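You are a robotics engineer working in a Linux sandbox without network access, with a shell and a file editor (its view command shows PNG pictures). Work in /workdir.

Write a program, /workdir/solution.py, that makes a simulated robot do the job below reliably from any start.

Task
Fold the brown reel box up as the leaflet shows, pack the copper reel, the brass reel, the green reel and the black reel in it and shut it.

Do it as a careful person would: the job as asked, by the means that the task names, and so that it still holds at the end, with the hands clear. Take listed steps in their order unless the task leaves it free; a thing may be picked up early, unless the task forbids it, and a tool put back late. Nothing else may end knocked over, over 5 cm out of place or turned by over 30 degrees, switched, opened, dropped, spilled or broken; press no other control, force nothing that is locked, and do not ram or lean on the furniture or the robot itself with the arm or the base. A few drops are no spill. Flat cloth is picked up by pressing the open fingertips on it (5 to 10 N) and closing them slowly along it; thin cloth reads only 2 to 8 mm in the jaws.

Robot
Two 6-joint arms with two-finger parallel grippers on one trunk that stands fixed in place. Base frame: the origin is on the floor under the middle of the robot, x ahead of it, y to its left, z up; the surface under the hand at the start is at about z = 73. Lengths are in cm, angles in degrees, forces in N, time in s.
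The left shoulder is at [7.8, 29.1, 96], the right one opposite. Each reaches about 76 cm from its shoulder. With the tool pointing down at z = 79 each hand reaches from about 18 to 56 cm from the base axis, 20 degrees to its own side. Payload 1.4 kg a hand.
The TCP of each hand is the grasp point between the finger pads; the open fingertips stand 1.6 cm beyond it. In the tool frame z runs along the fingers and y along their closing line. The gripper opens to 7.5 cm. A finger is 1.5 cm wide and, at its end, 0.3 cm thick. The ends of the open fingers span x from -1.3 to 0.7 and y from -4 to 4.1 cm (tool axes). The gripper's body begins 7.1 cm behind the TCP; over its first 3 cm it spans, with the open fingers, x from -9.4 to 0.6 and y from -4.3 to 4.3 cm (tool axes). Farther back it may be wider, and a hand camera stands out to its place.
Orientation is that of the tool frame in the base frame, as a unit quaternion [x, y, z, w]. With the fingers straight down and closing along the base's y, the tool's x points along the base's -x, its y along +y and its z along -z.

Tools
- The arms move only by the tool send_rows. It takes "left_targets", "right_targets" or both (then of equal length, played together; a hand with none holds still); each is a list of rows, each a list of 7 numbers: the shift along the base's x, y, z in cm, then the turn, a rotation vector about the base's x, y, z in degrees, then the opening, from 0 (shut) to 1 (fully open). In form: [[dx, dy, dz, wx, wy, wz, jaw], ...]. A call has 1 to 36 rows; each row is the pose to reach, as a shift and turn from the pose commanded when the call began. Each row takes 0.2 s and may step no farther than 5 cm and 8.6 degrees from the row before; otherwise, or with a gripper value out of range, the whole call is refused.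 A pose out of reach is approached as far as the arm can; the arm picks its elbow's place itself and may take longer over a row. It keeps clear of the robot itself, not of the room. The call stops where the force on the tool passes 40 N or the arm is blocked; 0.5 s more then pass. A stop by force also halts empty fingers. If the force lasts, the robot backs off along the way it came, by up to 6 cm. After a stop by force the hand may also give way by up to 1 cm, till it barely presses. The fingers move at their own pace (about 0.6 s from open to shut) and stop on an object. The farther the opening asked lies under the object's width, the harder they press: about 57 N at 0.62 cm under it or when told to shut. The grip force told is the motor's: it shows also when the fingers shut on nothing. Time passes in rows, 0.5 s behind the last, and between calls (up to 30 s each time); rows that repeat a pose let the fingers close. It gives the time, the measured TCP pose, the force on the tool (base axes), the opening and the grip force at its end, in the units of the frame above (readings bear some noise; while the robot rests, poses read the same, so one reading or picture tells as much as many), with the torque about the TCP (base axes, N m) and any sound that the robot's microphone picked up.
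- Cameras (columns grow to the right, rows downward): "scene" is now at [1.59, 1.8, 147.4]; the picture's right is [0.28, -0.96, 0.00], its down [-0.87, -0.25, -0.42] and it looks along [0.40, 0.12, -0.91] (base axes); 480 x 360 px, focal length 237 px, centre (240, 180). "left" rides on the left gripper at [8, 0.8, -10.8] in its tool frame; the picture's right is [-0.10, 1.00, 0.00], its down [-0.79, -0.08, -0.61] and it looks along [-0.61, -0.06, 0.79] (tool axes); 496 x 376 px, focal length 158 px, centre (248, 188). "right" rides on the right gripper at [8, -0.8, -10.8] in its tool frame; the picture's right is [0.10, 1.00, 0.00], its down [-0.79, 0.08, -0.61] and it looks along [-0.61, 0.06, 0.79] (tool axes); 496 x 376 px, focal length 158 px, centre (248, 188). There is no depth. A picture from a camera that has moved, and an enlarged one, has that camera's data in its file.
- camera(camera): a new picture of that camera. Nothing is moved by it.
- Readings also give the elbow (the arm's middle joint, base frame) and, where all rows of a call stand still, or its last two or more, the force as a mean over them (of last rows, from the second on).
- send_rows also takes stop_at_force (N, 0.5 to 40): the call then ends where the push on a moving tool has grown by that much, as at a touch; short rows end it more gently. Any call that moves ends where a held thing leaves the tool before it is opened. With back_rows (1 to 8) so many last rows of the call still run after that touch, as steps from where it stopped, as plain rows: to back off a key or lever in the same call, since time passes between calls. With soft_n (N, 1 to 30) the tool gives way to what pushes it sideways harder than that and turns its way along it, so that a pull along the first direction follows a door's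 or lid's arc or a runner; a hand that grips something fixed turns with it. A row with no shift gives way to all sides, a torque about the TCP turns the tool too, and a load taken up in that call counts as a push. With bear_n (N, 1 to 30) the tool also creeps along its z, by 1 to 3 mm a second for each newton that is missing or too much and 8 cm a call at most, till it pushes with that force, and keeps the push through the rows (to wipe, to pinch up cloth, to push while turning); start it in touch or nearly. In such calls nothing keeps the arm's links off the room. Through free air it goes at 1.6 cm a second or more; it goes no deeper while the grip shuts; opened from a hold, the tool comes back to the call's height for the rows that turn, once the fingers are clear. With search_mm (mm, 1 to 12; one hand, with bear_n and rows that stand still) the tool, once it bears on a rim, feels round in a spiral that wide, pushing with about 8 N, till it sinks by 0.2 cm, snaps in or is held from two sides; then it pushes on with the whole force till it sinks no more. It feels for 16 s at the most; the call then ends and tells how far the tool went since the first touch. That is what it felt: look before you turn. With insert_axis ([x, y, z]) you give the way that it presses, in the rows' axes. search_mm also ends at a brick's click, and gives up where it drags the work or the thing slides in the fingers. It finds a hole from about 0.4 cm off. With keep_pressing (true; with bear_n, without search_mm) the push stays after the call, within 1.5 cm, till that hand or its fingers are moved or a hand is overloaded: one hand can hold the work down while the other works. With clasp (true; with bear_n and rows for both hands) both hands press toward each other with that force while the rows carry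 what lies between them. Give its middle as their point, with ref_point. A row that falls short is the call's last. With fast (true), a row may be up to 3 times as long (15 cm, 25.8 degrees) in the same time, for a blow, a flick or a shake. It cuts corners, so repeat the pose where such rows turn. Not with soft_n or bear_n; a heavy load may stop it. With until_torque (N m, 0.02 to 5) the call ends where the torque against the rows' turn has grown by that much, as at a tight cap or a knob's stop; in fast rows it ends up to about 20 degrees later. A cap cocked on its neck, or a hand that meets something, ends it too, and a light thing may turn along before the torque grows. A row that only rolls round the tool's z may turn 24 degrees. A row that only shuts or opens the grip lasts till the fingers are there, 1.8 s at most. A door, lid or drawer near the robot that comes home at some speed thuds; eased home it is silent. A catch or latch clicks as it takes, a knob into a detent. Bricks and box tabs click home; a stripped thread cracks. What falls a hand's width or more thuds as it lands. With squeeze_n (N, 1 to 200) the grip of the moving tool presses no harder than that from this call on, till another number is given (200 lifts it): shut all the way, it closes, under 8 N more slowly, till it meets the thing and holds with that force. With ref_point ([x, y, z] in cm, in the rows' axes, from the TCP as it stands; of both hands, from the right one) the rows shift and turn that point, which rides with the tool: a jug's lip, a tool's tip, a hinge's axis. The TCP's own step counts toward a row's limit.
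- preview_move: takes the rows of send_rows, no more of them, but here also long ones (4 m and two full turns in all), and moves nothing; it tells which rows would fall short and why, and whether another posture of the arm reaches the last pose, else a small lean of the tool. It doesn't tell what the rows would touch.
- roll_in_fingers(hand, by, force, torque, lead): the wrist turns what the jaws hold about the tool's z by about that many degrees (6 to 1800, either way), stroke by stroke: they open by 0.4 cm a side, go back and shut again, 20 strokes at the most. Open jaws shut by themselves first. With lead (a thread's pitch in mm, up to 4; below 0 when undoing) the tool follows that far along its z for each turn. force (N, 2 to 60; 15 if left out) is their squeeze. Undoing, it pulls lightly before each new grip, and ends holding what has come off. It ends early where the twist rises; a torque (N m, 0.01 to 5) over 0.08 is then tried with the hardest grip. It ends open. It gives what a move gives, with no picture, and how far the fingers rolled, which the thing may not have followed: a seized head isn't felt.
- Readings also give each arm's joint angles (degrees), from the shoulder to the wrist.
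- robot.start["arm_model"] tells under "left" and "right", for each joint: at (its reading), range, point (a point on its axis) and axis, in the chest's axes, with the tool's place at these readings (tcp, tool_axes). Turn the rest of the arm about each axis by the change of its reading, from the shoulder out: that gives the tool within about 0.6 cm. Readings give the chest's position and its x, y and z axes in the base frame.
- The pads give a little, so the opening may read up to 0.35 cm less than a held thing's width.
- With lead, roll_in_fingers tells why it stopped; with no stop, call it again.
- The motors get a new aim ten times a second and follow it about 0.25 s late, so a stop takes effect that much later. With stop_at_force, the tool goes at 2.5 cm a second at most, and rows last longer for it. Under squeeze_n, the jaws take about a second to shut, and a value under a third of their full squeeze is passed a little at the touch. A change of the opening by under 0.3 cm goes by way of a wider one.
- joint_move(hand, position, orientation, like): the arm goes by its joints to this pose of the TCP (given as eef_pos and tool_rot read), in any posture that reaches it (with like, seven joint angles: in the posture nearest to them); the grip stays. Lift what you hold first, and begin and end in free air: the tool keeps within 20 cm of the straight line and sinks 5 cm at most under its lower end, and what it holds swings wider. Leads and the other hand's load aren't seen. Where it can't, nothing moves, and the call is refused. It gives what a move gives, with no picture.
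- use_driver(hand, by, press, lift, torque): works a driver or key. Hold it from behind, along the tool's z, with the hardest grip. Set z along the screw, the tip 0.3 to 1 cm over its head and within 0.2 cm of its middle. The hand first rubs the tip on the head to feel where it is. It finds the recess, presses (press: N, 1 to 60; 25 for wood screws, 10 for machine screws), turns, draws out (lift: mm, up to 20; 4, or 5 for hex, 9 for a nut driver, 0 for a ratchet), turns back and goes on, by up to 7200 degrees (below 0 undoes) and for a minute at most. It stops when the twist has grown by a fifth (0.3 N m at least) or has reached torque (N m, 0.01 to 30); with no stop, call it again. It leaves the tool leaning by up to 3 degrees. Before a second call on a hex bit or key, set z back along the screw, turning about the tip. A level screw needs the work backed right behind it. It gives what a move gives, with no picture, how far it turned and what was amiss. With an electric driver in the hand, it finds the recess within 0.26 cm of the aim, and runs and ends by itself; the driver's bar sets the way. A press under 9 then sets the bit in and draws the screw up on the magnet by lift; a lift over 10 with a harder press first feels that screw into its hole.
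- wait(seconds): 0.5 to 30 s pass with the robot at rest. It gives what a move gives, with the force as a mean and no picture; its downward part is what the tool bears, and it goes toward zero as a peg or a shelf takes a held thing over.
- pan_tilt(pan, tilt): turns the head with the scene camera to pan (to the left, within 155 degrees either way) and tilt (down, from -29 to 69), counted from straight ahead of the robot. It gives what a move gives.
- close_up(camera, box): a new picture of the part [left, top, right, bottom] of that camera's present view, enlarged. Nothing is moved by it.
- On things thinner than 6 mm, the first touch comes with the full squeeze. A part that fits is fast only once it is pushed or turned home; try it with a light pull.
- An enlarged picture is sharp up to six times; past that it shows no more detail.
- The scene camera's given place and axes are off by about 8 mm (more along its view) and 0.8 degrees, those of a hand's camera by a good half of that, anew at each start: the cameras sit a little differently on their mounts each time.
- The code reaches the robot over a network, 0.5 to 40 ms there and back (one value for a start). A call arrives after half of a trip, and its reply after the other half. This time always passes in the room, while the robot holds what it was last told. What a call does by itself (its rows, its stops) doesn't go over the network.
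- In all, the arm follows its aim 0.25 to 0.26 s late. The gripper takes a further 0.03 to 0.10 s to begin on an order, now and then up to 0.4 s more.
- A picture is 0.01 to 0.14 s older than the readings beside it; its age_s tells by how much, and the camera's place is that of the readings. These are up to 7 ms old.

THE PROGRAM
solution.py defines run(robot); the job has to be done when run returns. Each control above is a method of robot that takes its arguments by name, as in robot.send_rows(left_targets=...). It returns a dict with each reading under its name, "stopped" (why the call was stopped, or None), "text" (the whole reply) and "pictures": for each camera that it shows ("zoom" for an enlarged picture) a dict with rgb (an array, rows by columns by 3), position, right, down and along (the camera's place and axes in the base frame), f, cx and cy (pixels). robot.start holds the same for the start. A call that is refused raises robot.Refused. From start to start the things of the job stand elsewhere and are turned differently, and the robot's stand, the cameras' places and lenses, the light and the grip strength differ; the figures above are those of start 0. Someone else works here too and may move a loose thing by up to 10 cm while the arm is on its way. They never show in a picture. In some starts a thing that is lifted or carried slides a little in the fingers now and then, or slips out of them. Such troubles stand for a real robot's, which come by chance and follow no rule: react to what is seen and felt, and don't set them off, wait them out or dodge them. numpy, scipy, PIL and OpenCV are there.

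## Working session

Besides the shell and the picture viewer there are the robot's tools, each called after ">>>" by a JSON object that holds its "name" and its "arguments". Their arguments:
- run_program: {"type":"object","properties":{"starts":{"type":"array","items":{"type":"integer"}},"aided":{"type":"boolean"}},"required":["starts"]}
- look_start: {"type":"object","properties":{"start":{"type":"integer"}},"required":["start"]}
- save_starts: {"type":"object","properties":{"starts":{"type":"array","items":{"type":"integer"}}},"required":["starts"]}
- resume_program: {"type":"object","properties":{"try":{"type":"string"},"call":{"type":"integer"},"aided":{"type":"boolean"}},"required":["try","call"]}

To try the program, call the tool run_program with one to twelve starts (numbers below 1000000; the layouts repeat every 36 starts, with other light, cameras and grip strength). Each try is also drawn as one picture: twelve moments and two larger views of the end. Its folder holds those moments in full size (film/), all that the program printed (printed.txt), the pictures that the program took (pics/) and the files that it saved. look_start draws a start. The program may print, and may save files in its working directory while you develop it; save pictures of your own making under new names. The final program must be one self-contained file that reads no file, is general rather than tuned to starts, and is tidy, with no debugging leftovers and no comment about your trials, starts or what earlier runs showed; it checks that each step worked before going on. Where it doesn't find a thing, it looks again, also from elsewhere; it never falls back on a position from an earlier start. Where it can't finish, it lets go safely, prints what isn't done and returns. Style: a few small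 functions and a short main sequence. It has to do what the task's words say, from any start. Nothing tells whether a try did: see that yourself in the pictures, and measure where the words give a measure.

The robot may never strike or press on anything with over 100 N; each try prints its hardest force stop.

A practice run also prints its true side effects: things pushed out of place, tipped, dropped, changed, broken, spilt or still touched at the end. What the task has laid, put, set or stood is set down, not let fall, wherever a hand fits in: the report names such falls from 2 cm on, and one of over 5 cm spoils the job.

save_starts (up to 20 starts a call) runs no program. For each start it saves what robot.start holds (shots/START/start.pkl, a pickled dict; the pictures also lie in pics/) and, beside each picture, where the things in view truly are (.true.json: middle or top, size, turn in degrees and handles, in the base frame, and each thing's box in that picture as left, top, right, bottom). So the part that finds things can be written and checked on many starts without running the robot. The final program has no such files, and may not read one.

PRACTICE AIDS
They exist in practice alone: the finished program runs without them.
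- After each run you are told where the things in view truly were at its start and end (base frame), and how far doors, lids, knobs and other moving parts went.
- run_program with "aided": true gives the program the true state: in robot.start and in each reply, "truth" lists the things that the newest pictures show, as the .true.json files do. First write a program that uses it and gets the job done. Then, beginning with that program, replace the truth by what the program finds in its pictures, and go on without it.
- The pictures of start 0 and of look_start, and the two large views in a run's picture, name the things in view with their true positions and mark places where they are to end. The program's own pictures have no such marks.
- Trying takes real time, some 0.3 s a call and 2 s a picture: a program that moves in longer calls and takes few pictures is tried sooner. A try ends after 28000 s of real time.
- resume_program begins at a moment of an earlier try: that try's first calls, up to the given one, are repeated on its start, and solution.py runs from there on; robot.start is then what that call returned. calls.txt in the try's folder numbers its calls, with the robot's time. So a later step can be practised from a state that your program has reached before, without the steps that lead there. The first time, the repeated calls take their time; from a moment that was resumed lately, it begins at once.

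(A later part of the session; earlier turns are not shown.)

View /workdir/pics/grip.png

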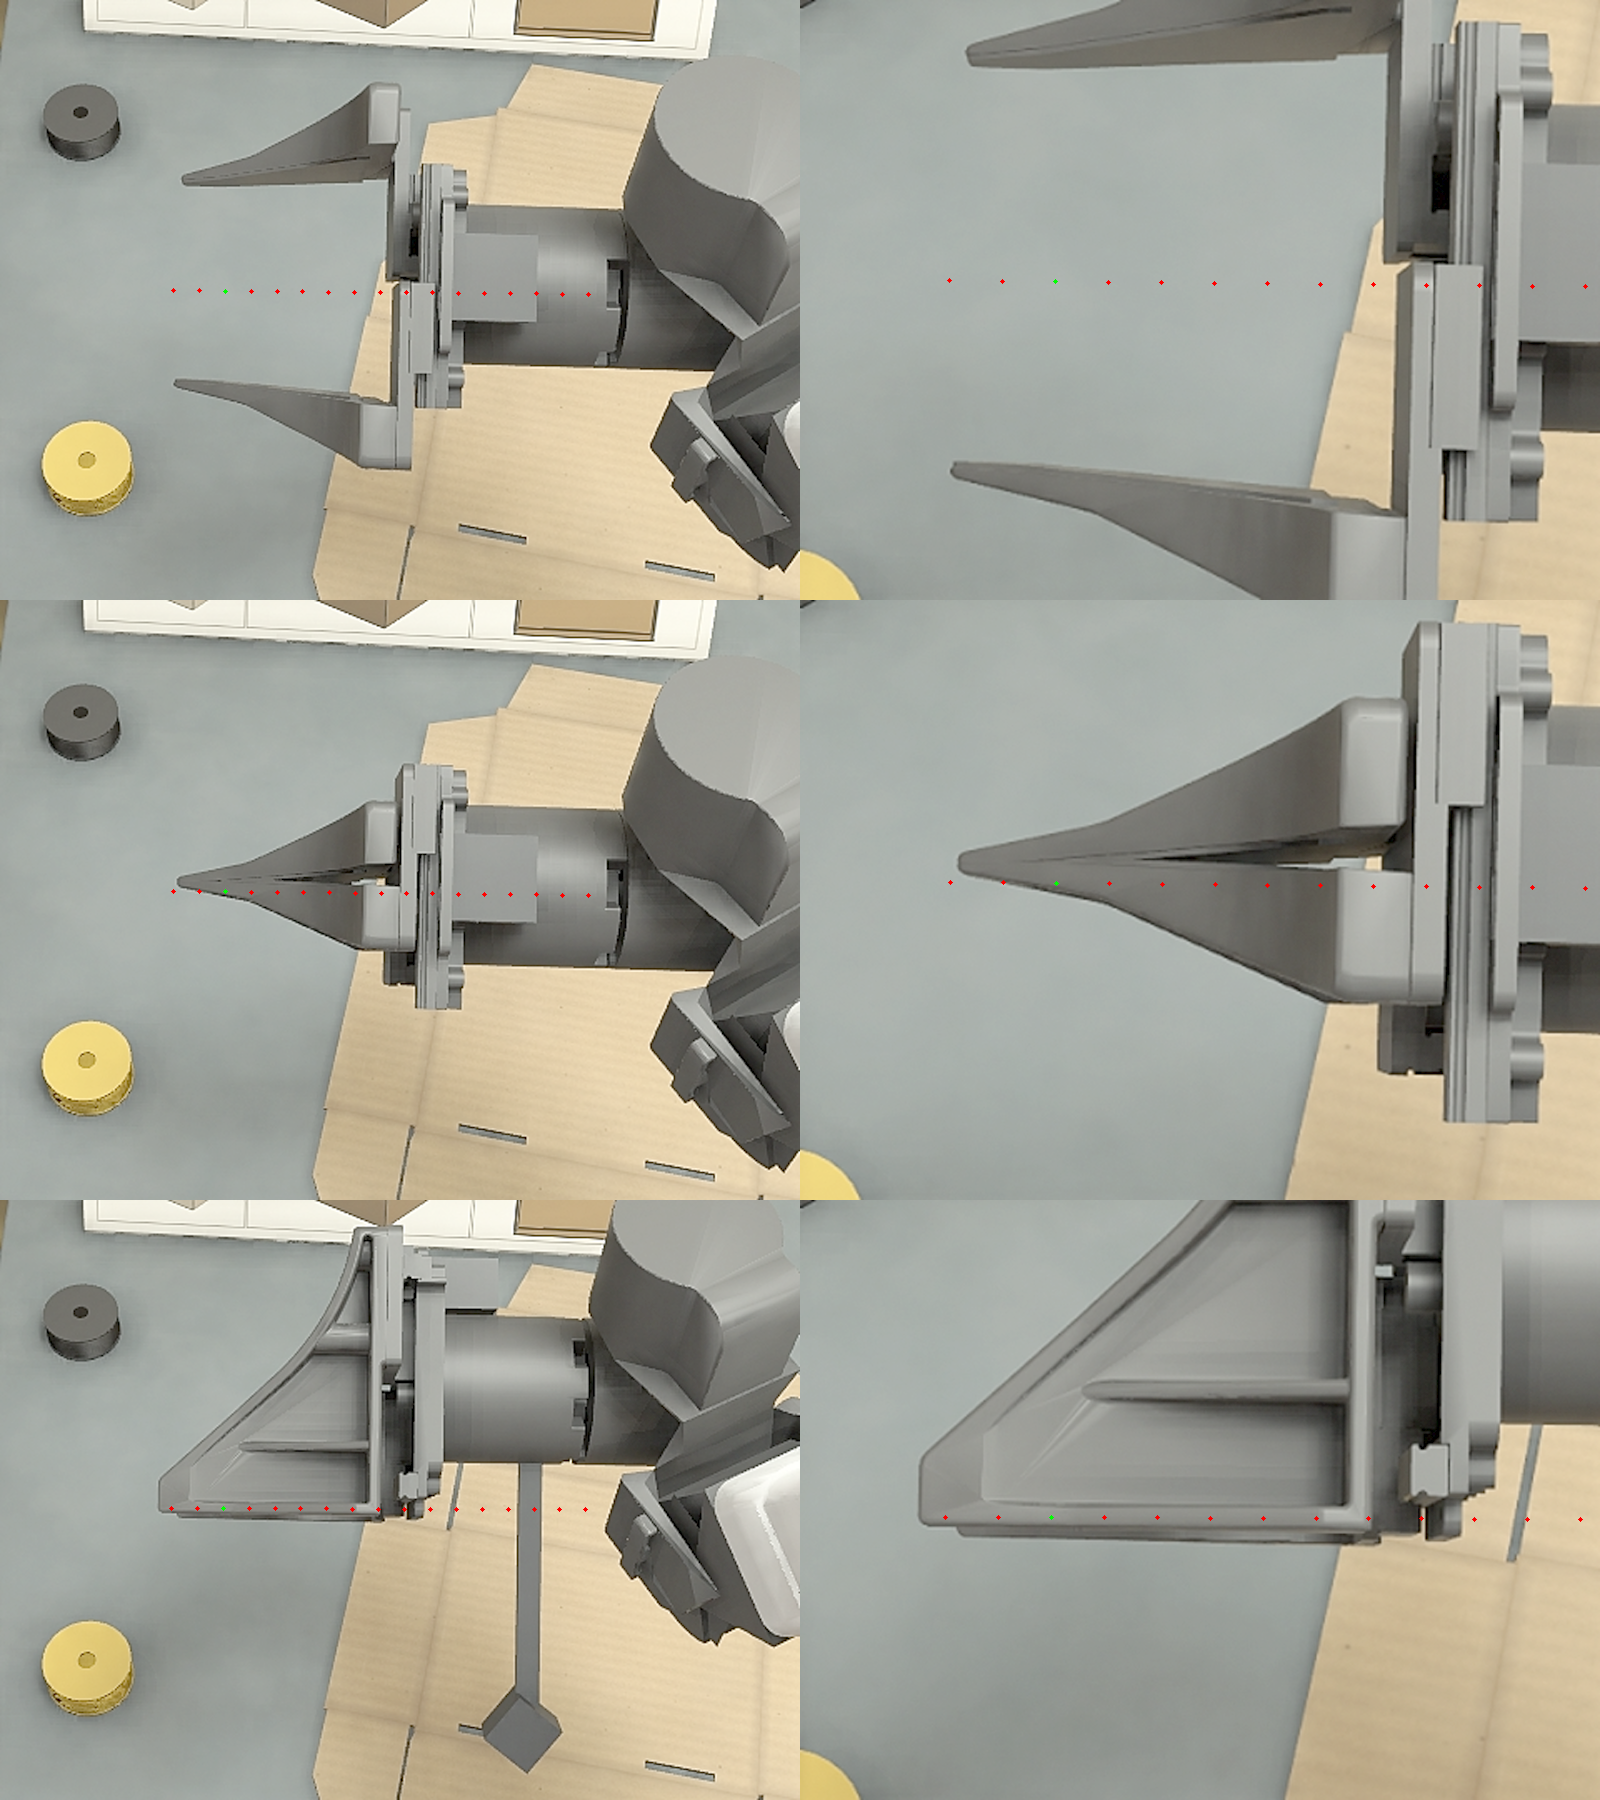

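```bash
cd /workdir
mkdir -p exp && cat > exp/lib0.py <<'EOF'
import json, pickle
import numpy as np
from scipy.spatial.transform import Rotation as Rot
np.set_printoptions(precision=2,suppress=True,linewidth=200)
LOG=open('log.txt','w')
def log(*a): print(*a,file=LOG,flush=True)
def frame(z,y):
    z=np.array(z,float);z/=np.linalg.norm(z);y=np.array(y,float);y-=z*(y@z);y/=np.linalg.norm(y)
    return np.column_stack([np.cross(y,z),y,z])
def rot(ax,deg):
    ax={'x':[1,0,0],'y':[0,1,0],'z':[0,0,1]}[ax] if isinstance(ax,str) else ax
    return Rot.from_rotvec(np.array(ax,float)*np.radians(deg)).as_matrix()
DOWN=frame([0,0,-1],[0,1,0])
def proj(p,P):
    d=np.array(P)-p['position'];return np.array([p['cx']+p['f']*(d@p['right'])/(d@p['along']),p['cy']+p['f']*(d@p['down'])/(d@p['along'])])
SH={'right side':'RS','left side':'LS','right front ear':'RF','left front ear':'LF','right back ear':'RB','left back ear':'LB','front wall':'FW','wall top':'WT','inner wall':'IW','back wall':'BW','lid':'LID','lid flap':'FL','right lid wing':'RW','left lid wing':'LW'}
class Bot:
    def __init__(s,robot):
        s.robot=robot;s.r=robot.start;s.T={};s.see(s.r)
        if 'left_eef_pos' not in s.r: s.r=robot.wait(seconds=.5)
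        s.cmd={h:s.pose(h) for h in('left','right')};s.jaw={h:min(1,max(0,s.r[h+'_gripper_width']/7.5)) for h in s.cmd}
    def see(s,r):
        for t in r.get('truth',[]): s.T[t['name']]=t
        s.now={t['name'] for t in r.get('truth',[])}
    def pose(s,h): return np.array(s.r[h+'_eef_pos']),Rot.from_quat(s.r[h+'_tool_rot']).as_matrix()
    def boxframe(s):
        b=s.T['brown reel box'];s.o=np.array(b['centre'][:2]+[73.]);s.B=rot('z',b['yaw']+90)
    def tip(s,p,R=DOWN,jaw=0,finger=0):
        R=s.B@R;return s.o+s.B@np.array(p,float)-R@[-.15,finger*jaw*3.75,1.6],R,jaw
    def state(s,tag='',hands=('left','right')):
        b=s.T['brown reel box']
        t=f"{tag} t={s.r['time_s']} box{b['centre']}{b['yaw']:.0f}/{b['tilt']} "+' '.join(f"{v}={s.T['brown reel box '+k]['now']:.0f}" for k,v in SH.items() if 'brown reel box '+k in s.now and abs(s.T['brown reel box '+k]['now'])>.5)
        for h in hands:
            p,R=s.pose(h);t+=f" | {h[0]} tip{s.B.T@(p+R@[-.15,0,1.6]-s.o)} lag{s.B.T@(p-s.cmd[h][0])} {np.degrees(Rot.from_matrix(R@s.cmd[h][1].T).magnitude()):.1f} F{np.round(s.B.T@s.r[h+'_force'],0)} w{s.r[h+'_gripper_width']}"
        log(t,s.r['stopped'] or '')
    def jm(s,h,p,R,jaw=None):
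        s.r=s.robot.joint_move(hand=h,position=list(map(float,p)),orientation=Rot.from_matrix(R).as_quat().tolist());s.see(s.r);s.cmd[h]=(np.array(p,float),R)
    def go(s,left=None,right=None,step=3.,tag=None,**kw):
        W={h:([w] if isinstance(w,tuple) else w) for h,w in(('left',left),('right',right)) if w is not None}
        cur={h:(*s.cmd[h],s.jaw[h]) for h in W};seq={h:[] for h in W}
        for i in range(max(map(len,W.values()))):
            nx={h:W[h][min(i,len(W[h])-1)] for h in W}
            rv={h:Rot.from_matrix(nx[h][1]@cur[h][1].T).as_rotvec() for h in W}
            n=max(1,*[int(np.ceil(max(np.linalg.norm(nx[h][0]-cur[h][0])/step,np.degrees(np.linalg.norm(rv[h]))/7))) for h in W])
            for h in W:
                for k in range(1,n+1): seq[h].append((cur[h][0]+(nx[h][0]-cur[h][0])*k/n,Rot.from_rotvec(rv[h]*k/n).as_matrix()@cur[h][1],cur[h][2]+(nx[h][2]-cur[h][2])*k/n))
            cur=nx
        N=len(next(iter(seq.values())))
        for a in range(0,N,36):
            rows={h+'_targets':[[*map(float,p-s.cmd[h][0]),*map(float,Rot.from_matrix(R@s.cmd[h][1].T).as_rotvec(degrees=True)),float(np.clip(j,0,1))] for p,R,j in seq[h][a:a+36]] for h in W}
            s.r=s.robot.send_rows(**rows,**kw);s.see(s.r)
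            extra=[l for l in s.r['text'].split('\n') if not l.startswith(('left_','right_','chest','head','time_s','left joints allow','right joints allow'))]
            if extra: log('   >>',extra)
            for h in W:
                e=seq[h][a:a+36][-1];s.cmd[h]=e[:2];s.jaw[h]=e[2]
                if s.r['stopped'] or 'bear_n' in kw: s.cmd[h]=(s.pose(h)[0],e[1])
            if s.r['stopped']: break
        if tag is not None: s.state(tag,tuple(W))
        return s.r
    def cam(s,c='scene'):
        r=s.robot.camera(camera=c);s.see(r)
        if c=='scene': s.pic=r['pictures'][c]
        return r['pictures'][c]
    def zoom(s,P=(0,0,2),w=45):
        P=s.o+s.B@np.array(P,float);c=proj(s.pic,P);w=w*s.pic['f']/np.linalg.norm(P-s.pic['position']);h=w*.75
        r=s.robot.close_up(camera='scene',box=[int(c[0]-w/2),int(c[1]-h/2),int(c[0]+w/2),int(c[1]+h/2)]);s.see(r);return r['pictures']['zoom']
    def begin(s):
        s.go(left=(np.array([30,35,95.]),DOWN,0),right=(np.array([30,-35,95.]),DOWN,0),step=4.5)
        s.robot.pan_tilt(pan=0,tilt=60);s.cam();s.boxframe()
EOF
cat > exp/e1.py <<'EOF'
def run(robot):
    b=Bot(robot);b.begin();log(b.now)
    Rr=rot('x',20)@DOWN
    b.go(left=b.tip([0,4,4]),right=b.tip([0,-16,4],Rr,1,-1),tag='over')
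    for z in [1.5,1,.5,0,-.5,-1,-1.5]:
        b.go(left=b.tip([0,4,z]),tag=f'L z={z}')
    for z in [1.5,1,.5,0,-.3,-.6]:
        b.go(right=b.tip([0,-16,z],Rr,1,-1),tag=f'R z={z}')
    for v in [-15,-14.5,-14,-13.5,-13]:
        b.go(right=b.tip([0,v,-.4],Rr,1,-1),tag=f'R v={v}')
    for z in [0,.5,1,1.5,2]:
        b.go(right=b.tip([0,-13,z],Rr,1,-1),tag=f'R z={z}')
    b.zoom();b.cam('right');b.state()
EOF
cat exp/lib0.py exp/e1.py > solution.py
```

```text
(no output)
```

>>> {"name": "run_program", "arguments": {"starts": [26], "aided": true}}

```text
start 26: the program ran to its end; ended at 23 s after 29 calls; force stops 0; side effects: reel box is still touched; picture: runs/005_start26/film.png
truly, at the start (base frame, cm): brown reel box middle [43.0, -2.9, 73.1], turned -89.0 degrees; copper reel middle [45.6, -26.3, 74.0], turned -117.0 degrees; brown reel box inside top [43.2, -2.8, 73.3], turned -89.0 degrees; brass reel middle [41.3, 21.7, 74.0], turned -142.0 degrees; green reel middle [33.0, -31.8, 74.0], turned 1.0 degrees; black reel middle [30.1, 18.5, 74.0], turned 86.0 degrees; brown reel box left front ear middle [33.6, 8.7, 73.1], turned to -0.0 degrees (shut 90.0, open 0.0); brown reel box right front ear middle [33.9, -14.7, 73.1], turned to -0.0 degrees (shut 90.0, open 0.0); brown reel box left side middle [42.9, 8.9, 73.1], turned to 0.0 degrees (shut 90.0, open 0.0); brown reel box right side middle [43.1, -14.6, 73.1], turned to 0.0 degrees (shut 90.0, open 0.0); brown reel box front wall middle [33.8, -3.0, 73.1], turned to -0.0 degrees (shut 90.0, open 0.0); brown reel box wall top middle [30.9, -3.0, 73.1], turned to -0.0 degrees (shut 90.0, open 0.0); brown reel box inner wall middle [28.0, -3.0, 73.1], turned to -0.0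 degrees (shut 90.0, open 0.0); brown reel box right back ear middle [52.3, -14.4, 73.1], turned to 0.0 degrees (shut 90.0, open 0.0); brown reel box left back ear middle [52.0, 8.9, 73.1], turned to 0.0 degrees (shut 90.0, open 0.0); brown reel box back wall middle [52.2, -2.7, 73.1], turned to -0.0 degrees (shut 90.0, open 0.0)
truly, at the end (base frame, cm): brown reel box middle [43.0, -2.8, 73.1], turned -89.0 degrees; copper reel middle [45.6, -26.3, 74.0], turned -117.0 degrees; brown reel box inside top [43.2, -2.8, 73.3], turned -89.0 degrees; brass reel middle [41.3, 21.7, 74.0], turned -142.0 degrees; green reel middle [33.0, -31.8, 74.0], turned 1.0 degrees; black reel middle [30.1, 18.5, 74.0], turned 86.0 degrees; brown reel box right side middle [43.1, -14.6, 73.1], turned to 0.0 degrees (shut 90.0, open 0.0); brown reel box left side middle [42.9, 8.9, 73.1], turned to 0.0 degrees (shut 90.0, open 0.0); brown reel box right front ear middle [33.9, -14.7, 73.2], turned to 0.0 degrees (shut 90.0, open 0.0); brown reel box back wall middle [52.2, -2.7, 73.1], turned to 0.0 degrees (shut 90.0, open 0.0); brown reel box right back ear middle [52.3, -14.4, 73.2], turned to 0.0 degrees (shut 90.0, open 0.0); brown reel box front wall middle [33.8, -3.0, 73.1], turned to 0.0 degrees (shut 90.0, open 0.0); brown reel box left back ear middle [52.0, 9.0, 73.1], turned to 0.0 degrees (shut 90.0, open 0.0); brown reel box left front ear middle [33.6, 8.7, 73.2], turned to 0.0 degrees (shut 90.0, open 0.0); brown reel box wall top middle [30.9, -3.0, 73.2], turned to -0.0 degrees (shut 90.0, open 0.0); brown reel box inner wall middle [28.0, -3.0, 73.2], turned to -0.0 degrees (shut 90.0, open 0.0)
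truly, parts that move: brown reel box left front ear turns from 90 (shut) to 0 (open) degrees: -0 at the start, -0 to -0 on the way, 0 at the end; brown reel box right front ear turns from 90 (shut) to 0 (open) degrees: -0 at the start, -0 to -0 on the way, 0 at the end; brown reel box left side turns from 90 (shut) to 0 (open) degrees: 0 at the start, 0 to 0 on the way, 0 at the end; brown reel box right side turns from 90 (shut) to 0 (open) degrees: 0 at the start, 0 to 0 on the way, 0 at the end; brown reel box front wall turns from 90 (shut) to 0 (open) degrees: -0 at the start, -0 to -0 on the way, 0 at the end; brown reel box wall top turns from 90 (shut) to 0 (open) degrees: -0 at the start, -0 to -0 on the way, -0 at the end; brown reel box inner wall turns from 90 (shut) to 0 (open) degrees: -0 at the start, -0 to -0 on the way, -0 at the end; brown reel box right back ear turns from 90 (shut) to 0 (open) degrees: 0 at the start, 0 to 0 on the way, 0 at the end
```

```bash
cd /workdir && cat > tools/last.sh <<'EOF'
#!/bin/bash
ls -d /workdir/runs/* | sort -t/ -k4 -n | tail -1
EOF
chmod +x tools/last.sh; cat > tools/mont.py <<'EOF'
import sys,glob,cv2,numpy as np,subprocess,os
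# usage: mont.py [run|last] [pattern] [cols] [width] [slice]
a=sys.argv[1:]+[None]*5
run=subprocess.check_output('/workdir/tools/last.sh').decode().strip() if a[0] in(None,'last') else glob.glob(f'/workdir/runs/{int(a[0]):03d}_*')[0]
fs=[f for f in sorted(glob.glob(run+'/'+(a[1] or 'pics/*.png'))) if '/000_' not in f]
if a[4]: fs=eval('fs[%s]'%a[4]) if ':' in a[4] else [fs[int(i)] for i in a[4].split(',')]
cols=int(a[2] or 3);w=int(a[3] or 480);h=w*3//4
ims=[]
for f in fs:
    im=cv2.resize(cv2.imread(f),(w,h),interpolation=cv2.INTER_CUBIC if w>496 else cv2.INTER_AREA);cv2.putText(im,os.path.basename(f)[:-4],(3,14),0,.45,(0,255,255),1);ims.append(im)
while len(ims)%cols: ims.append(ims[0]*0)
cv2.imwrite('/workdir/pics/m.png',np.vstack([np.hstack(ims[i:i+cols]) for i in range(0,len(ims),cols)]))
EOF
cat $(tools/last.sh)/log.txt; python3 tools/mont.py last 'pics/*.png' 2 640 -2:
```

```text
{'brown reel box', 'brown reel box left front ear', 'brown reel box left side', 'brass reel', 'brown reel box inner wall', 'slide block', 'copper reel', 'black reel', 'brown reel box inside', 'brown reel box right front ear', 'brown reel box wall top', 'brown reel box right side', 'brown reel box right back ear', 'green reel', 'clamp bar', 'wire guide'}
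over t=6.2 box[43.0, -2.9, 73.1]-89/0  | l tip[0.18 4.14 4.43] lag[0.17 0.16 0.43] 0.7 F[-4.  3.  0.] w0.02 | r tip[ -0.23 -12.83   5.58] lag[-0.23 -0.34  0.3 ] 0.4 F[-2. -0.  0.] w7.48 
L z=1.5 t=6.9 box[43.0, -2.9, 73.1]-89/0  | l tip[0.36 3.94 2.21] lag[ 0.35 -0.04  0.71] 0.7 F[ 1. -1.  0.] w0.02 
L z=1 t=7.6 box[43.0, -2.9, 73.1]-89/0  | l tip[0.41 3.94 1.96] lag[ 0.4  -0.04  0.96] 0.8 F[0. 1. 1.] w0.02 
L z=0.5 t=8.3 box[43.0, -2.9, 73.1]-89/0  | l tip[0.35 3.95 1.39] lag[ 0.34 -0.03  0.89] 0.7 F[-2.  2.  1.] w0.02 
L z=0 t=9.1 box[43.0, -2.9, 73.1]-89/0  | l tip[0.32 3.94 0.81] lag[ 0.32 -0.04  0.81] 0.5 F[-1.  1.  0.] w0.02 
L z=-0.5 t=9.8 box[43.0, -2.9, 73.1]-89/0  | l tip[0.34 3.92 0.48] lag[ 0.33 -0.06  0.98] 0.7 F[-2.  3.  2.] w0.02 
L z=-1 t=10.5 box[43.0, -2.9, 73.1]-89/0  | l tip[0.34 3.92 0.44] lag[ 0.33 -0.06  1.44] 0.7 F[-0.  1.  5.] w0.02 
L z=-1.5 t=11.2 box[43.0, -2.9, 73.1]-89/0  | l tip[0.34 3.92 0.43] lag[ 0.33 -0.06  1.93] 0.7 F[-1.  1.  6.] w0.02 
R z=1.5 t=12.0 box[43.0, -2.9, 73.1]-89/0  | r tip[  0.51 -12.65   3.44] lag[ 0.48 -0.16  0.65] 1.1 F[1. 0. 1.] w7.48 
R z=1 t=12.7 box[43.0, -2.9, 73.1]-89/0  | r tip[  0.41 -12.69   2.9 ] lag[ 0.39 -0.21  0.61] 0.9 F[ 1. -1.  1.] w7.48 
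R z=0.5 t=13.4 box[43.0, -2.9, 73.1]-89/0  | r tip[  0.4  -12.69   2.35] lag[ 0.38 -0.21  0.56] 0.9 F[ 1. -0.  0.] w7.48 
R z=0 t=14.1 box[43.0, -2.9, 73.1]-89/0  | r tip[  0.41 -12.65   1.86] lag[ 0.39 -0.17  0.57] 0.9 F[ 1. -1.  1.] w7.48 
R z=-0.3 t=14.9 box[43.0, -2.9, 73.1]-89/0  | r tip[  0.42 -12.66   1.55] lag[ 0.39 -0.18  0.56] 1.0 F[ 1. -0.  1.] w7.48 
R z=-0.6 t=15.6 box[43.0, -2.9, 73.1]-89/0  | r tip[  0.37 -12.68   1.37] lag[ 0.35 -0.2   0.68] 0.9 F[ 1. -1.  4.] w7.47 
R v=-15 t=16.3 box[43.0, -2.9, 73.1]-89/0  | r tip[  0.41 -12.56   1.34] lag[ 0.38 -1.06  0.46] 1.3 F[-0. -4.  4.] w7.48 
R v=-14.5 t=17.0 box[43.0, -2.9, 73.1]-89/0  | r tip[  0.13 -11.58   1.35] lag[ 0.12 -0.58  0.47] 1.2 F[-2. -0.  1.] w7.48 
R v=-14 t=17.8 box[43.0, -2.9, 73.1]-89/0  | r tip[  0.13 -11.37   1.36] lag[ 0.11 -0.87  0.48] 1.1 F[-2. -3.  2.] w7.48 
R v=-13.5 t=18.5 box[43.0, -2.9, 73.1]-89/0  | r tip[  0.12 -11.02   1.32] lag[ 0.1  -1.01  0.44] 1.4 F[-2. -3.  2.] w7.48 
R v=-13 t=19.2 box[43.0, -2.8, 73.1]-89/0  | r tip[ -0.02 -10.4    1.32] lag[-0.03 -0.89  0.45] 1.6 F[-2. -2.  0.] w7.48 
R z=0 t=19.9 box[43.0, -2.8, 73.1]-89/0  | r tip[  0.   -10.39   1.4 ] lag[-0.01 -0.88  0.13] 1.5 F[-3. -2.  2.] w7.48 
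R z=0.5 t=20.7 box[43.0, -2.8, 73.1]-89/0  | r tip[ -0.09 -10.42   1.47] lag[-0.09 -0.9  -0.3 ] 1.6 F[-1. -2. -1.] w7.48 
R z=1 t=21.4 box[43.0, -2.8, 73.1]-89/0  | r tip[ -0.11 -10.18   1.76] lag[-0.11 -0.67 -0.52] 1.0 F[ 2. -0. -1.] w7.48 
R z=1.5 t=22.1 box[43.0, -2.8, 73.1]-89/0  | r tip[ -0.4  -10.16   1.81] lag[-0.38 -0.66 -0.97] 1.3 F[ 0. -0. -1.] w7.48 
R z=2 t=22.8 box[43.0, -2.8, 73.1]-89/0  | r tip[ -0.32 -10.07   2.32] lag[-0.3  -0.57 -0.96] 1.2 F[ 0. -0. -1.] w7.48 
 t=22.8 box[43.0, -2.8, 73.1]-89/0  | l tip[0.34 3.92 0.43] lag[ 0.34 -0.06  1.93] 0.6 F[-1.  2.  5.] w0.02 | r tip[ -0.32 -10.07   2.32] lag[-0.3  -0.57 -0.96] 1.2 F[ 0. -0. -1.] w7.48 
```

View /workdir/pics/m.png

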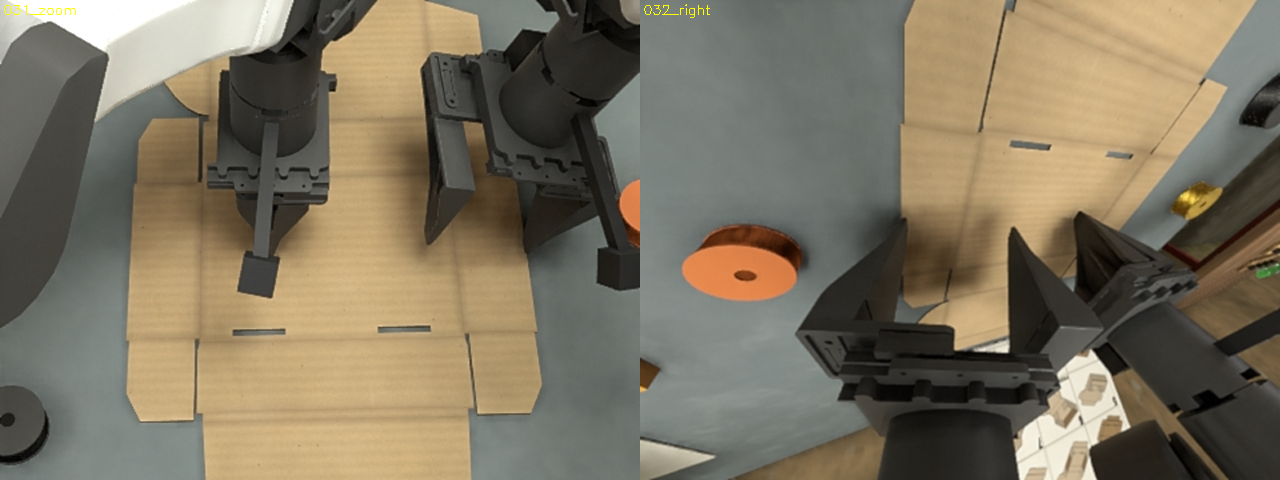

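```bash
cd /workdir && cat > exp/e1.py <<'EOF'
def run(robot):
    b=Bot(robot);b.begin()
    Rr=rot('x',20)@DOWN
    b.go(left=b.tip([0,5,4]),right=b.tip([0,-16,4],Rr,1,-1),tag='over')
    b.go(left=b.tip([0,5,-3.5]),right=b.tip([0,-16,-.8],Rr,1,-1),step=1,tag='down')
    b.zoom()
    for v in [-14,-13,-12,-11]:
        b.go(right=b.tip([0,v,-.8],Rr,1,-1),step=1,tag=f'R v={v}')
    for z in [0,.5,1,1.5,2,2.5,3]:
        b.go(right=b.tip([0,-11,z],Rr,1,-1),tag=f'R z={z}')
    b.zoom();b.cam('right');b.state()
    b.go(right=b.tip([0,-9.2,3],Rr,1,-1),step=1,tag='in')
    b.zoom()
    b.go(right=b.tip([0,-13,4],Rr,1,-1),step=1,tag='out')
    b.go(right=b.tip([0,-15,9],Rr,1,-1),step=1,tag='out')
    for k in range(4):
        b.r=robot.wait(seconds=5);b.see(b.r);b.state('wait',())
    b.zoom()
EOF
cat exp/lib0.py exp/e1.py > solution.py
```

```text
(no output)
```

>>> {"name": "run_program", "arguments": {"starts": [26], "aided": true}}

```text
start 26: the program ran to its end; ended at 43 s after 28 calls; force stops 0; side effects: reel box is still touched; picture: runs/006_start26/film.png
truly, at the start (base frame, cm): brown reel box middle [43.0, -2.9, 73.1], turned -89.0 degrees; copper reel middle [45.6, -26.3, 74.0], turned -117.0 degrees; brown reel box inside top [43.2, -2.8, 73.3], turned -89.0 degrees; brass reel middle [41.3, 21.7, 74.0], turned -142.0 degrees; green reel middle [33.0, -31.8, 74.0], turned 1.0 degrees; black reel middle [30.1, 18.5, 74.0], turned 86.0 degrees; brown reel box left front ear middle [33.6, 8.7, 73.1], turned to -0.0 degrees (shut 90.0, open 0.0); brown reel box right front ear middle [33.9, -14.7, 73.1], turned to -0.0 degrees (shut 90.0, open 0.0); brown reel box left side middle [42.9, 8.9, 73.1], turned to 0.0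 degrees (shut 90.0, open 0.0); brown reel box right side middle [43.1, -14.6, 73.1], turned to 0.0 degrees (shut 90.0, open 0.0); brown reel box front wall middle [33.8, -3.0, 73.1], turned to -0.0 degrees (shut 90.0, open 0.0); brown reel box wall top middle [30.9, -3.0, 73.1], turned to -0.0 degrees (shut 90.0, open 0.0); brown reel box inner wall middle [28.0, -3.0, 73.1], turned to -0.0 degrees (shut 90.0, open 0.0); brown reel box right back ear middle [52.3, -14.4, 73.1], turned to 0.0 degrees (shut 90.0, open 0.0); brown reel box left back ear middle [52.0, 8.9, 73.1], turned to 0.0 degrees (shut 90.0, open 0.0); brown reel box back wall middle [52.2, -2.7, 73.1], turned to -0.0 degrees (shut 90.0, open 0.0)
truly, at the end (base frame, cm): brown reel box middle [43.0, -2.9, 73.1], turned -89.0 degrees; copper reel middle [45.6, -26.3, 74.0], turned -117.0 degrees; brown reel box inside top [43.2, -2.9, 73.3], turned -89.0 degrees; brass reel middle [41.3, 21.7, 74.0], turned -142.0 degrees; green reel middle [33.0, -31.8, 74.0], turned 1.0 degrees; black reel middle [30.1, 18.5, 74.0], turned 86.0 degrees; brown reel box left side middle [42.9, 8.9, 73.1], turned to 0.0 degrees (shut 90.0, open 0.0); brown reel box back wall middle [52.2, -2.8, 73.1], turned to 0.0 degrees (shut 90.0, open 0.0); brown reel box right side middle [43.1, -14.6, 73.2], turned to 0.0 degrees (shut 90.0, open 0.0); brown reel box front wall middle [33.8, -3.0, 73.2], turned to 0.0 degrees (shut 90.0, open 0.0); brown reel box left back ear middle [52.0, 8.9, 73.2], turned to 0.0 degrees (shut 90.0, open 0.0); brown reel box left front ear middle [33.6, 8.7, 73.2], turned to 0.0 degrees (shut 90.0, open 0.0); brown reel box wall top middle [30.9, -3.0, 73.2], turned to -0.0 degrees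 (shut 90.0, open 0.0); brown reel box right front ear middle [33.9, -14.7, 73.2], turned to -0.0 degrees (shut 90.0, open 0.0); brown reel box right back ear middle [52.3, -14.5, 73.2], turned to 0.0 degrees (shut 90.0, open 0.0); brown reel box inner wall middle [28.0, -3.0, 73.2], turned to -0.0 degrees (shut 90.0, open 0.0)
truly, parts that move: brown reel box left front ear turns from 90 (shut) to 0 (open) degrees: -0 at the start, -0 to -0 on the way, 0 at the end; brown reel box right front ear turns from 90 (shut) to 0 (open) degrees: -0 at the start, -0 to -0 on the way, -0 at the end; brown reel box left side turns from 90 (shut) to 0 (open) degrees: 0 at the start, 0 to 0 on the way, 0 at the end; brown reel box right side turns from 90 (shut) to 0 (open) degrees: 0 at the start, 0 to 0 on the way, 0 at the end; brown reel box front wall turns from 90 (shut) to 0 (open) degrees: -0 at the start, -0 to -0 on the way, 0 at the end; brown reel box wall top turns from 90 (shut) to 0 (open) degrees: -0 at the start, -0 to -0 on the way, -0 at the end; brown reel box inner wall turns from 90 (shut) to 0 (open) degrees: -0 at the start, -0 to -0 on the way, -0 at the end; brown reel box right back ear turns from 90 (shut) to 0 (open) degrees: 0 at the start, 0 to 0 on the way, 0 at the end
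```

```bash
cd /workdir && cat $(tools/last.sh)/log.txt; python3 tools/mont.py last 'pics/*.png' 2 560 -4:
```

```text
over t=6.0 box[43.0, -2.9, 73.1]-89/0  | l tip[0.17 5.2  4.52] lag[0.16 0.22 0.52] 0.8 F[-5.  3.  0.] w0.02 | r tip[ -0.19 -12.82   5.56] lag[-0.19 -0.32  0.28] 0.7 F[-4. -1.  0.] w7.48 
down t=8.1 box[43.0, -2.9, 73.1]-89/0  | l tip[0.38 4.93 0.28] lag[ 0.37 -0.05  3.78] 0.8 F[-3.  2. 12.] w0.02 | r tip[  0.45 -12.66   1.34] lag[ 0.43 -0.17  0.86] 0.9 F[-0. -1.  5.] w7.47 
R v=-14 t=9.1 box[43.0, -2.9, 73.1]-89/0  | r tip[  0.32 -11.51   1.27] lag[ 0.3  -0.98  0.8 ] 2.2 F[-4. -2.  3.] w7.48 
R v=-13 t=9.8 box[43.0, -2.9, 73.1]-89/0  | r tip[  0.38 -11.27   1.2 ] lag[ 0.37 -1.72  0.74] 2.9 F[-1. -4.  4.] w7.48 
R v=-12 t=10.5 box[43.0, -2.9, 73.1]-89/0  | r tip[  0.32 -10.3    1.18] lag[ 0.3  -1.73  0.72] 3.4 F[-2. -4.  3.] w7.48 
R v=-11 t=11.4 box[43.0, -2.9, 73.1]-89/0  | r tip[  0.38 -10.15   1.13] lag[ 0.36 -2.56  0.68] 4.4 F[-4. -8.  6.] w7.48 
R z=0 t=12.2 box[43.0, -2.9, 73.1]-89/0  | r tip[  0.38 -10.17   1.17] lag[ 0.35 -2.58 -0.08] 4.4 F[-1. -6.  0.] w7.48 
R z=0.5 t=12.9 box[43.0, -2.8, 73.1]-89/0  | r tip[  0.12 -10.16   1.18] lag[ 0.12 -2.57 -0.57] 4.5 F[-1. -5.  1.] w7.48 
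R z=1 t=13.6 box[43.0, -2.8, 73.1]-89/0  | r tip[ -0.26 -10.18   1.27] lag[-0.24 -2.58 -0.98] 4.8 F[-1. -6. -1.] w7.48 
R z=1.5 t=14.4 box[43.0, -2.8, 73.1]-89/0  | r tip[-0.77 -8.34  1.8 ] lag[-0.72 -0.82 -0.97] 2.5 F[ 1.  1. -2.] w7.48 
R z=2 t=15.1 box[43.0, -2.8, 73.1]-89/0  | r tip[-0.39 -8.04  2.25] lag[-0.37 -0.54 -1.02] 1.4 F[-0.  0. -2.] w7.48 
R z=2.5 t=15.9 box[43.0, -2.8, 73.1]-89/0  | r tip[-0.39 -8.04  2.77] lag[-0.37 -0.54 -1.  ] 1.4 F[-0. -0. -1.] w7.48 
R z=3 t=16.6 box[43.0, -2.8, 73.1]-89/0  | r tip[-0.32 -8.03  3.3 ] lag[-0.3  -0.53 -0.98] 1.2 F[ 0.  0. -3.] w7.48 
 t=16.6 box[43.0, -2.8, 73.1]-89/0  | l tip[0.37 4.93 0.29] lag[ 0.36 -0.05  3.79] 0.8 F[-4.  2. 12.] w0.02 | r tip[-0.32 -8.03  3.3 ] lag[-0.3  -0.53 -0.98] 1.2 F[ 0.  0. -3.] w7.48 
in t=17.6 box[43.0, -2.8, 73.1]-89/0  | r tip[-0.   -6.08  3.95] lag[-0.01 -0.38 -0.33] 0.6 F[-2. -0. -1.] w7.48 
out t=18.9 box[43.0, -2.8, 73.1]-89/0  | r tip[ 0.02 -9.37  4.71] lag[ 0.03  0.12 -0.57] 0.6 F[ 3.  1. -1.] w7.48 
out t=20.6 box[43.0, -2.9, 73.1]-89/0  | r tip[ -0.39 -11.44   9.29] lag[-0.36  0.06 -0.99] 1.5 F[ 0.  0. -0.] w7.48 
wait t=26.1 box[43.0, -2.9, 73.1]-89/0  
wait t=31.6 box[43.0, -2.9, 73.1]-89/0  
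wait t=37.2 box[43.0, -2.9, 73.1]-89/0  
wait t=42.7 box[43.0, -2.9, 73.1]-89/0  
```

View /workdir/pics/m.png

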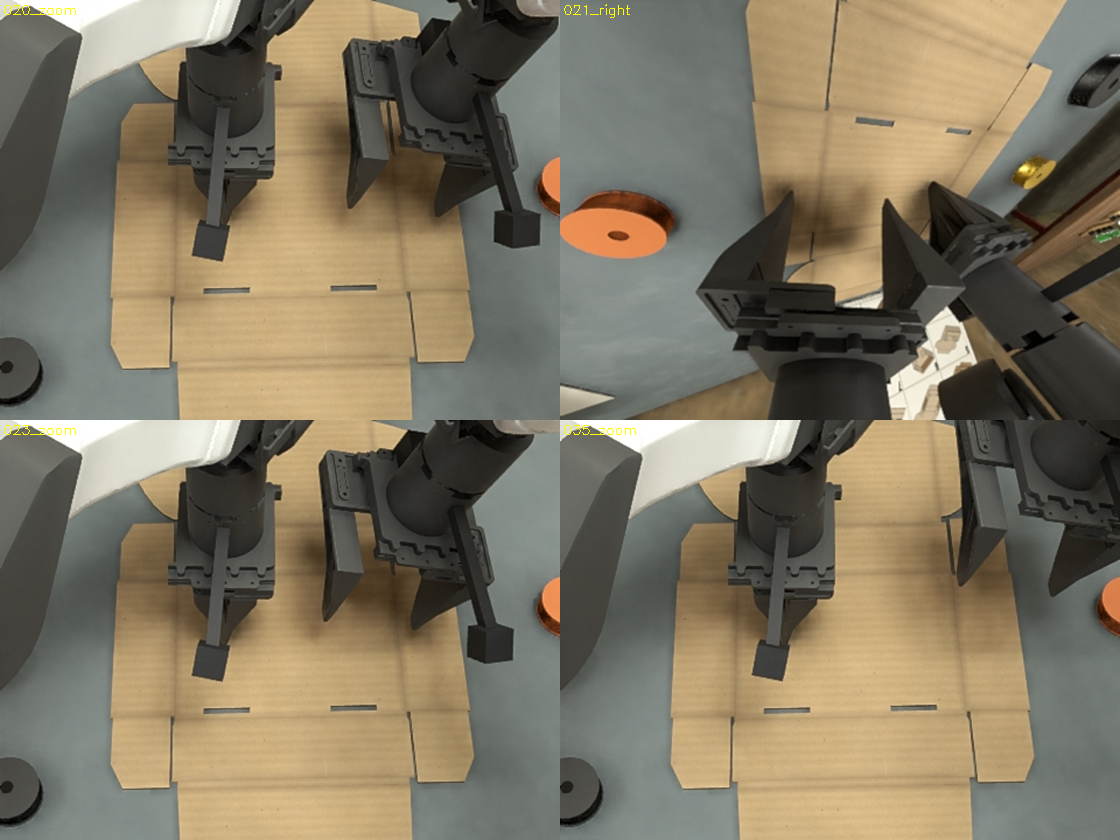

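```bash
cd /workdir && cat > exp/e1.py <<'EOF'
def run(robot):
    b=Bot(robot);b.begin()
    b.go(left=b.tip([0,5,4]))
    b.go(left=b.tip([0,5,-5]),step=1,tag='down')
    b.zoom()
    for name,Rr,jaw,f in [('t0',DOWN,.5,-1),('t35',rot('x',35)@DOWN,1,-1),('t48',rot('x',48)@DOWN,1,-1),('t60',rot('x',60)@DOWN,1,-1),('c45',rot('x',45)@DOWN,0,-1),('c60',rot('x',60)@DOWN,0,-1)][1:]:
        log(name)
        b.go(right=b.tip([0,-17,4],Rr,jaw,f))
        b.go(right=b.tip([0,-16,-1.2],Rr,jaw,f),step=1,tag='down')
        for v in [-13,-12,-11]:
            b.go(right=b.tip([0,v,-1.2],Rr,jaw,f),step=1,tag=f'R v={v}')
        b.cam('right')
        for z in [0.5,1.5,2.5]:
            b.go(right=b.tip([0,-11,z],Rr,jaw,f),step=.5,tag=f'R z={z}')
        b.zoom()
        b.go(right=b.tip([0,-17,4],Rr,jaw,f),tag='out')
        if b.T['brown reel box right side']['now']>1:
            b.go(right=[b.tip([0,-17,7],DOWN,0),b.tip([0,-12,7],DOWN,0),b.tip([0,-13,-2],DOWN,0),b.tip([0,-13,5],DOWN,0)],tag='flat')
EOF
cat exp/lib0.py exp/e1.py > solution.py
```

```text
(no output)
```

>>> {"name": "run_program", "arguments": {"starts": [11], "aided": true}}

```text
start 11: the program ran to its end; ended at 64 s after 61 calls; force stops 4, the hardest at 40 N; side effects: none; picture: runs/007_start11/film.png
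truly, at the start (base frame, cm): brown reel box middle [38.4, -0.5, 73.1], turned -93.0 degrees; copper reel middle [26.1, -39.8, 74.0], turned -164.0 degrees; brown reel box inside top [38.6, -0.5, 73.3], turned -93.0 degrees; brass reel middle [27.3, 18.8, 74.0], turned -94.0 degrees; green reel middle [46.5, -28.7, 74.0], turned -96.0 degrees; black reel middle [35.6, 18.5, 74.0], turned 61.0 degrees; brown reel box left front ear middle [29.8, 11.6, 73.1], turned to -0.0 degrees (shut 90.0, open 0.0); brown reel box left side middle [39.1, 11.2, 73.1], turned to 0.0 degrees (shut 90.0, open 0.0); brown reel box front wall middle [29.2, 0.0, 73.1], turned to -0.0 degrees (shut 90.0, open 0.0); brown reel box wall top middle [26.3, 0.1, 73.1], turned to -0.0 degrees (shut 90.0, open 0.0); brown reel box inner wall middle [23.5, 0.3, 73.1], turned to -0.0 degrees (shut 90.0, open 0.0); brown reel box left back ear middle [48.2, 10.7, 73.1], turned to 0.0 degrees (shut 90.0, open 0.0); brown reel box right front ear middle [28.6, -11.7, 73.1], turned to -0.0 degrees (shut 90.0, open 0.0); brown reel box back wall middle [47.7, -1.0, 73.1], turned to -0.0 degrees (shut 90.0, open 0.0); brown reel box right side middle [37.8, -12.2, 73.1], turned to 0.0 degrees (shut 90.0, open 0.0); brown reel box right back ear middle [47.0, -12.7, 73.1], turned to 0.0 degrees (shut 90.0, open 0.0)
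truly, at the end (base frame, cm): brown reel box middle [38.6, 2.3, 73.2], turned -95.0 degrees; copper reel middle [26.1, -39.8, 74.0], turned -164.0 degrees; brown reel box inside top [38.8, 2.3, 73.3], turned -95.0 degrees; brass reel middle [27.3, 18.9, 74.0], turned -94.0 degrees; green reel middle [48.9, -23.2, 74.0], turned -95.0 degrees; black reel middle [35.7, 19.3, 74.0], turned 58.0 degrees; brown reel box left side middle [39.6, 14.0, 73.2], turned to 0.0 degrees (shut 90.0, open 0.0); brown reel box back wall middle [47.8, 1.5, 73.2], turned to -0.0 degrees (shut 90.0, open 0.0); brown reel box front wall middle [29.4, 3.2, 73.2], turned to 0.0 degrees (shut 90.0, open 0.0); brown reel box right side middle [37.5, -9.3, 73.2], turned to -0.0 degrees (shut 90.0, open 0.0); brown reel box left back ear middle [48.8, 13.2, 73.2], turned to 0.1 degrees (shut 90.0, open 0.0); brown reel box wall top middle [26.5, 3.4, 73.2], turned to 0.0 degrees (shut 90.0, open 0.0); brown reel box left front ear middle [30.4, 14.8, 73.2], turned to 0.1 degrees (shut 90.0, open 0.0); brown reel box right back ear middle [46.7, -10.1, 73.2], turned to 1.1 degrees (shut 90.0, open 0.0); brown reel box inner wall middle [23.7, 3.7, 73.2], turned to -0.0 degrees (shut 90.0, open 0.0); brown reel box right front ear middle [28.3, -8.5, 73.2], turned to 0.2 degrees (shut 90.0, open 0.0)
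truly, parts that move: brown reel box left front ear turns from 90 (shut) to 0 (open) degrees: -0 at the start, -0 to 0.1 on the way, 0.1 at the end; brown reel box left side turns from 90 (shut) to 0 (open) degrees: 0 at the start, 0 to 0.1 on the way, 0 at the end; brown reel box front wall turns from 90 (shut) to 0 (open) degrees: -0 at the start, -0 to 0.2 on the way, 0 at the end; brown reel box wall top turns from 90 (shut) to 0 (open) degrees: -0 at the start, -0 to -0 on the way, 0 at the end; brown reel box inner wall turns from 90 (shut) to 0 (open) degrees: -0 at the start, -0 to -0 on the way, -0 at the end; brown reel box left back ear turns from 90 (shut) to 0 (open) degrees: 0 at the start, 0 to 0.1 on the way, 0.1 at the end; brown reel box right front ear turns from 90 (shut) to 0 (open) degrees: -0 at the start, -0 to 0.2 on the way, 0.2 at the end; brown reel box back wall turns from 90 (shut) to 0 (open) degrees: -0 at the start, -0 to 0.1 on the way, -0 at the end
```

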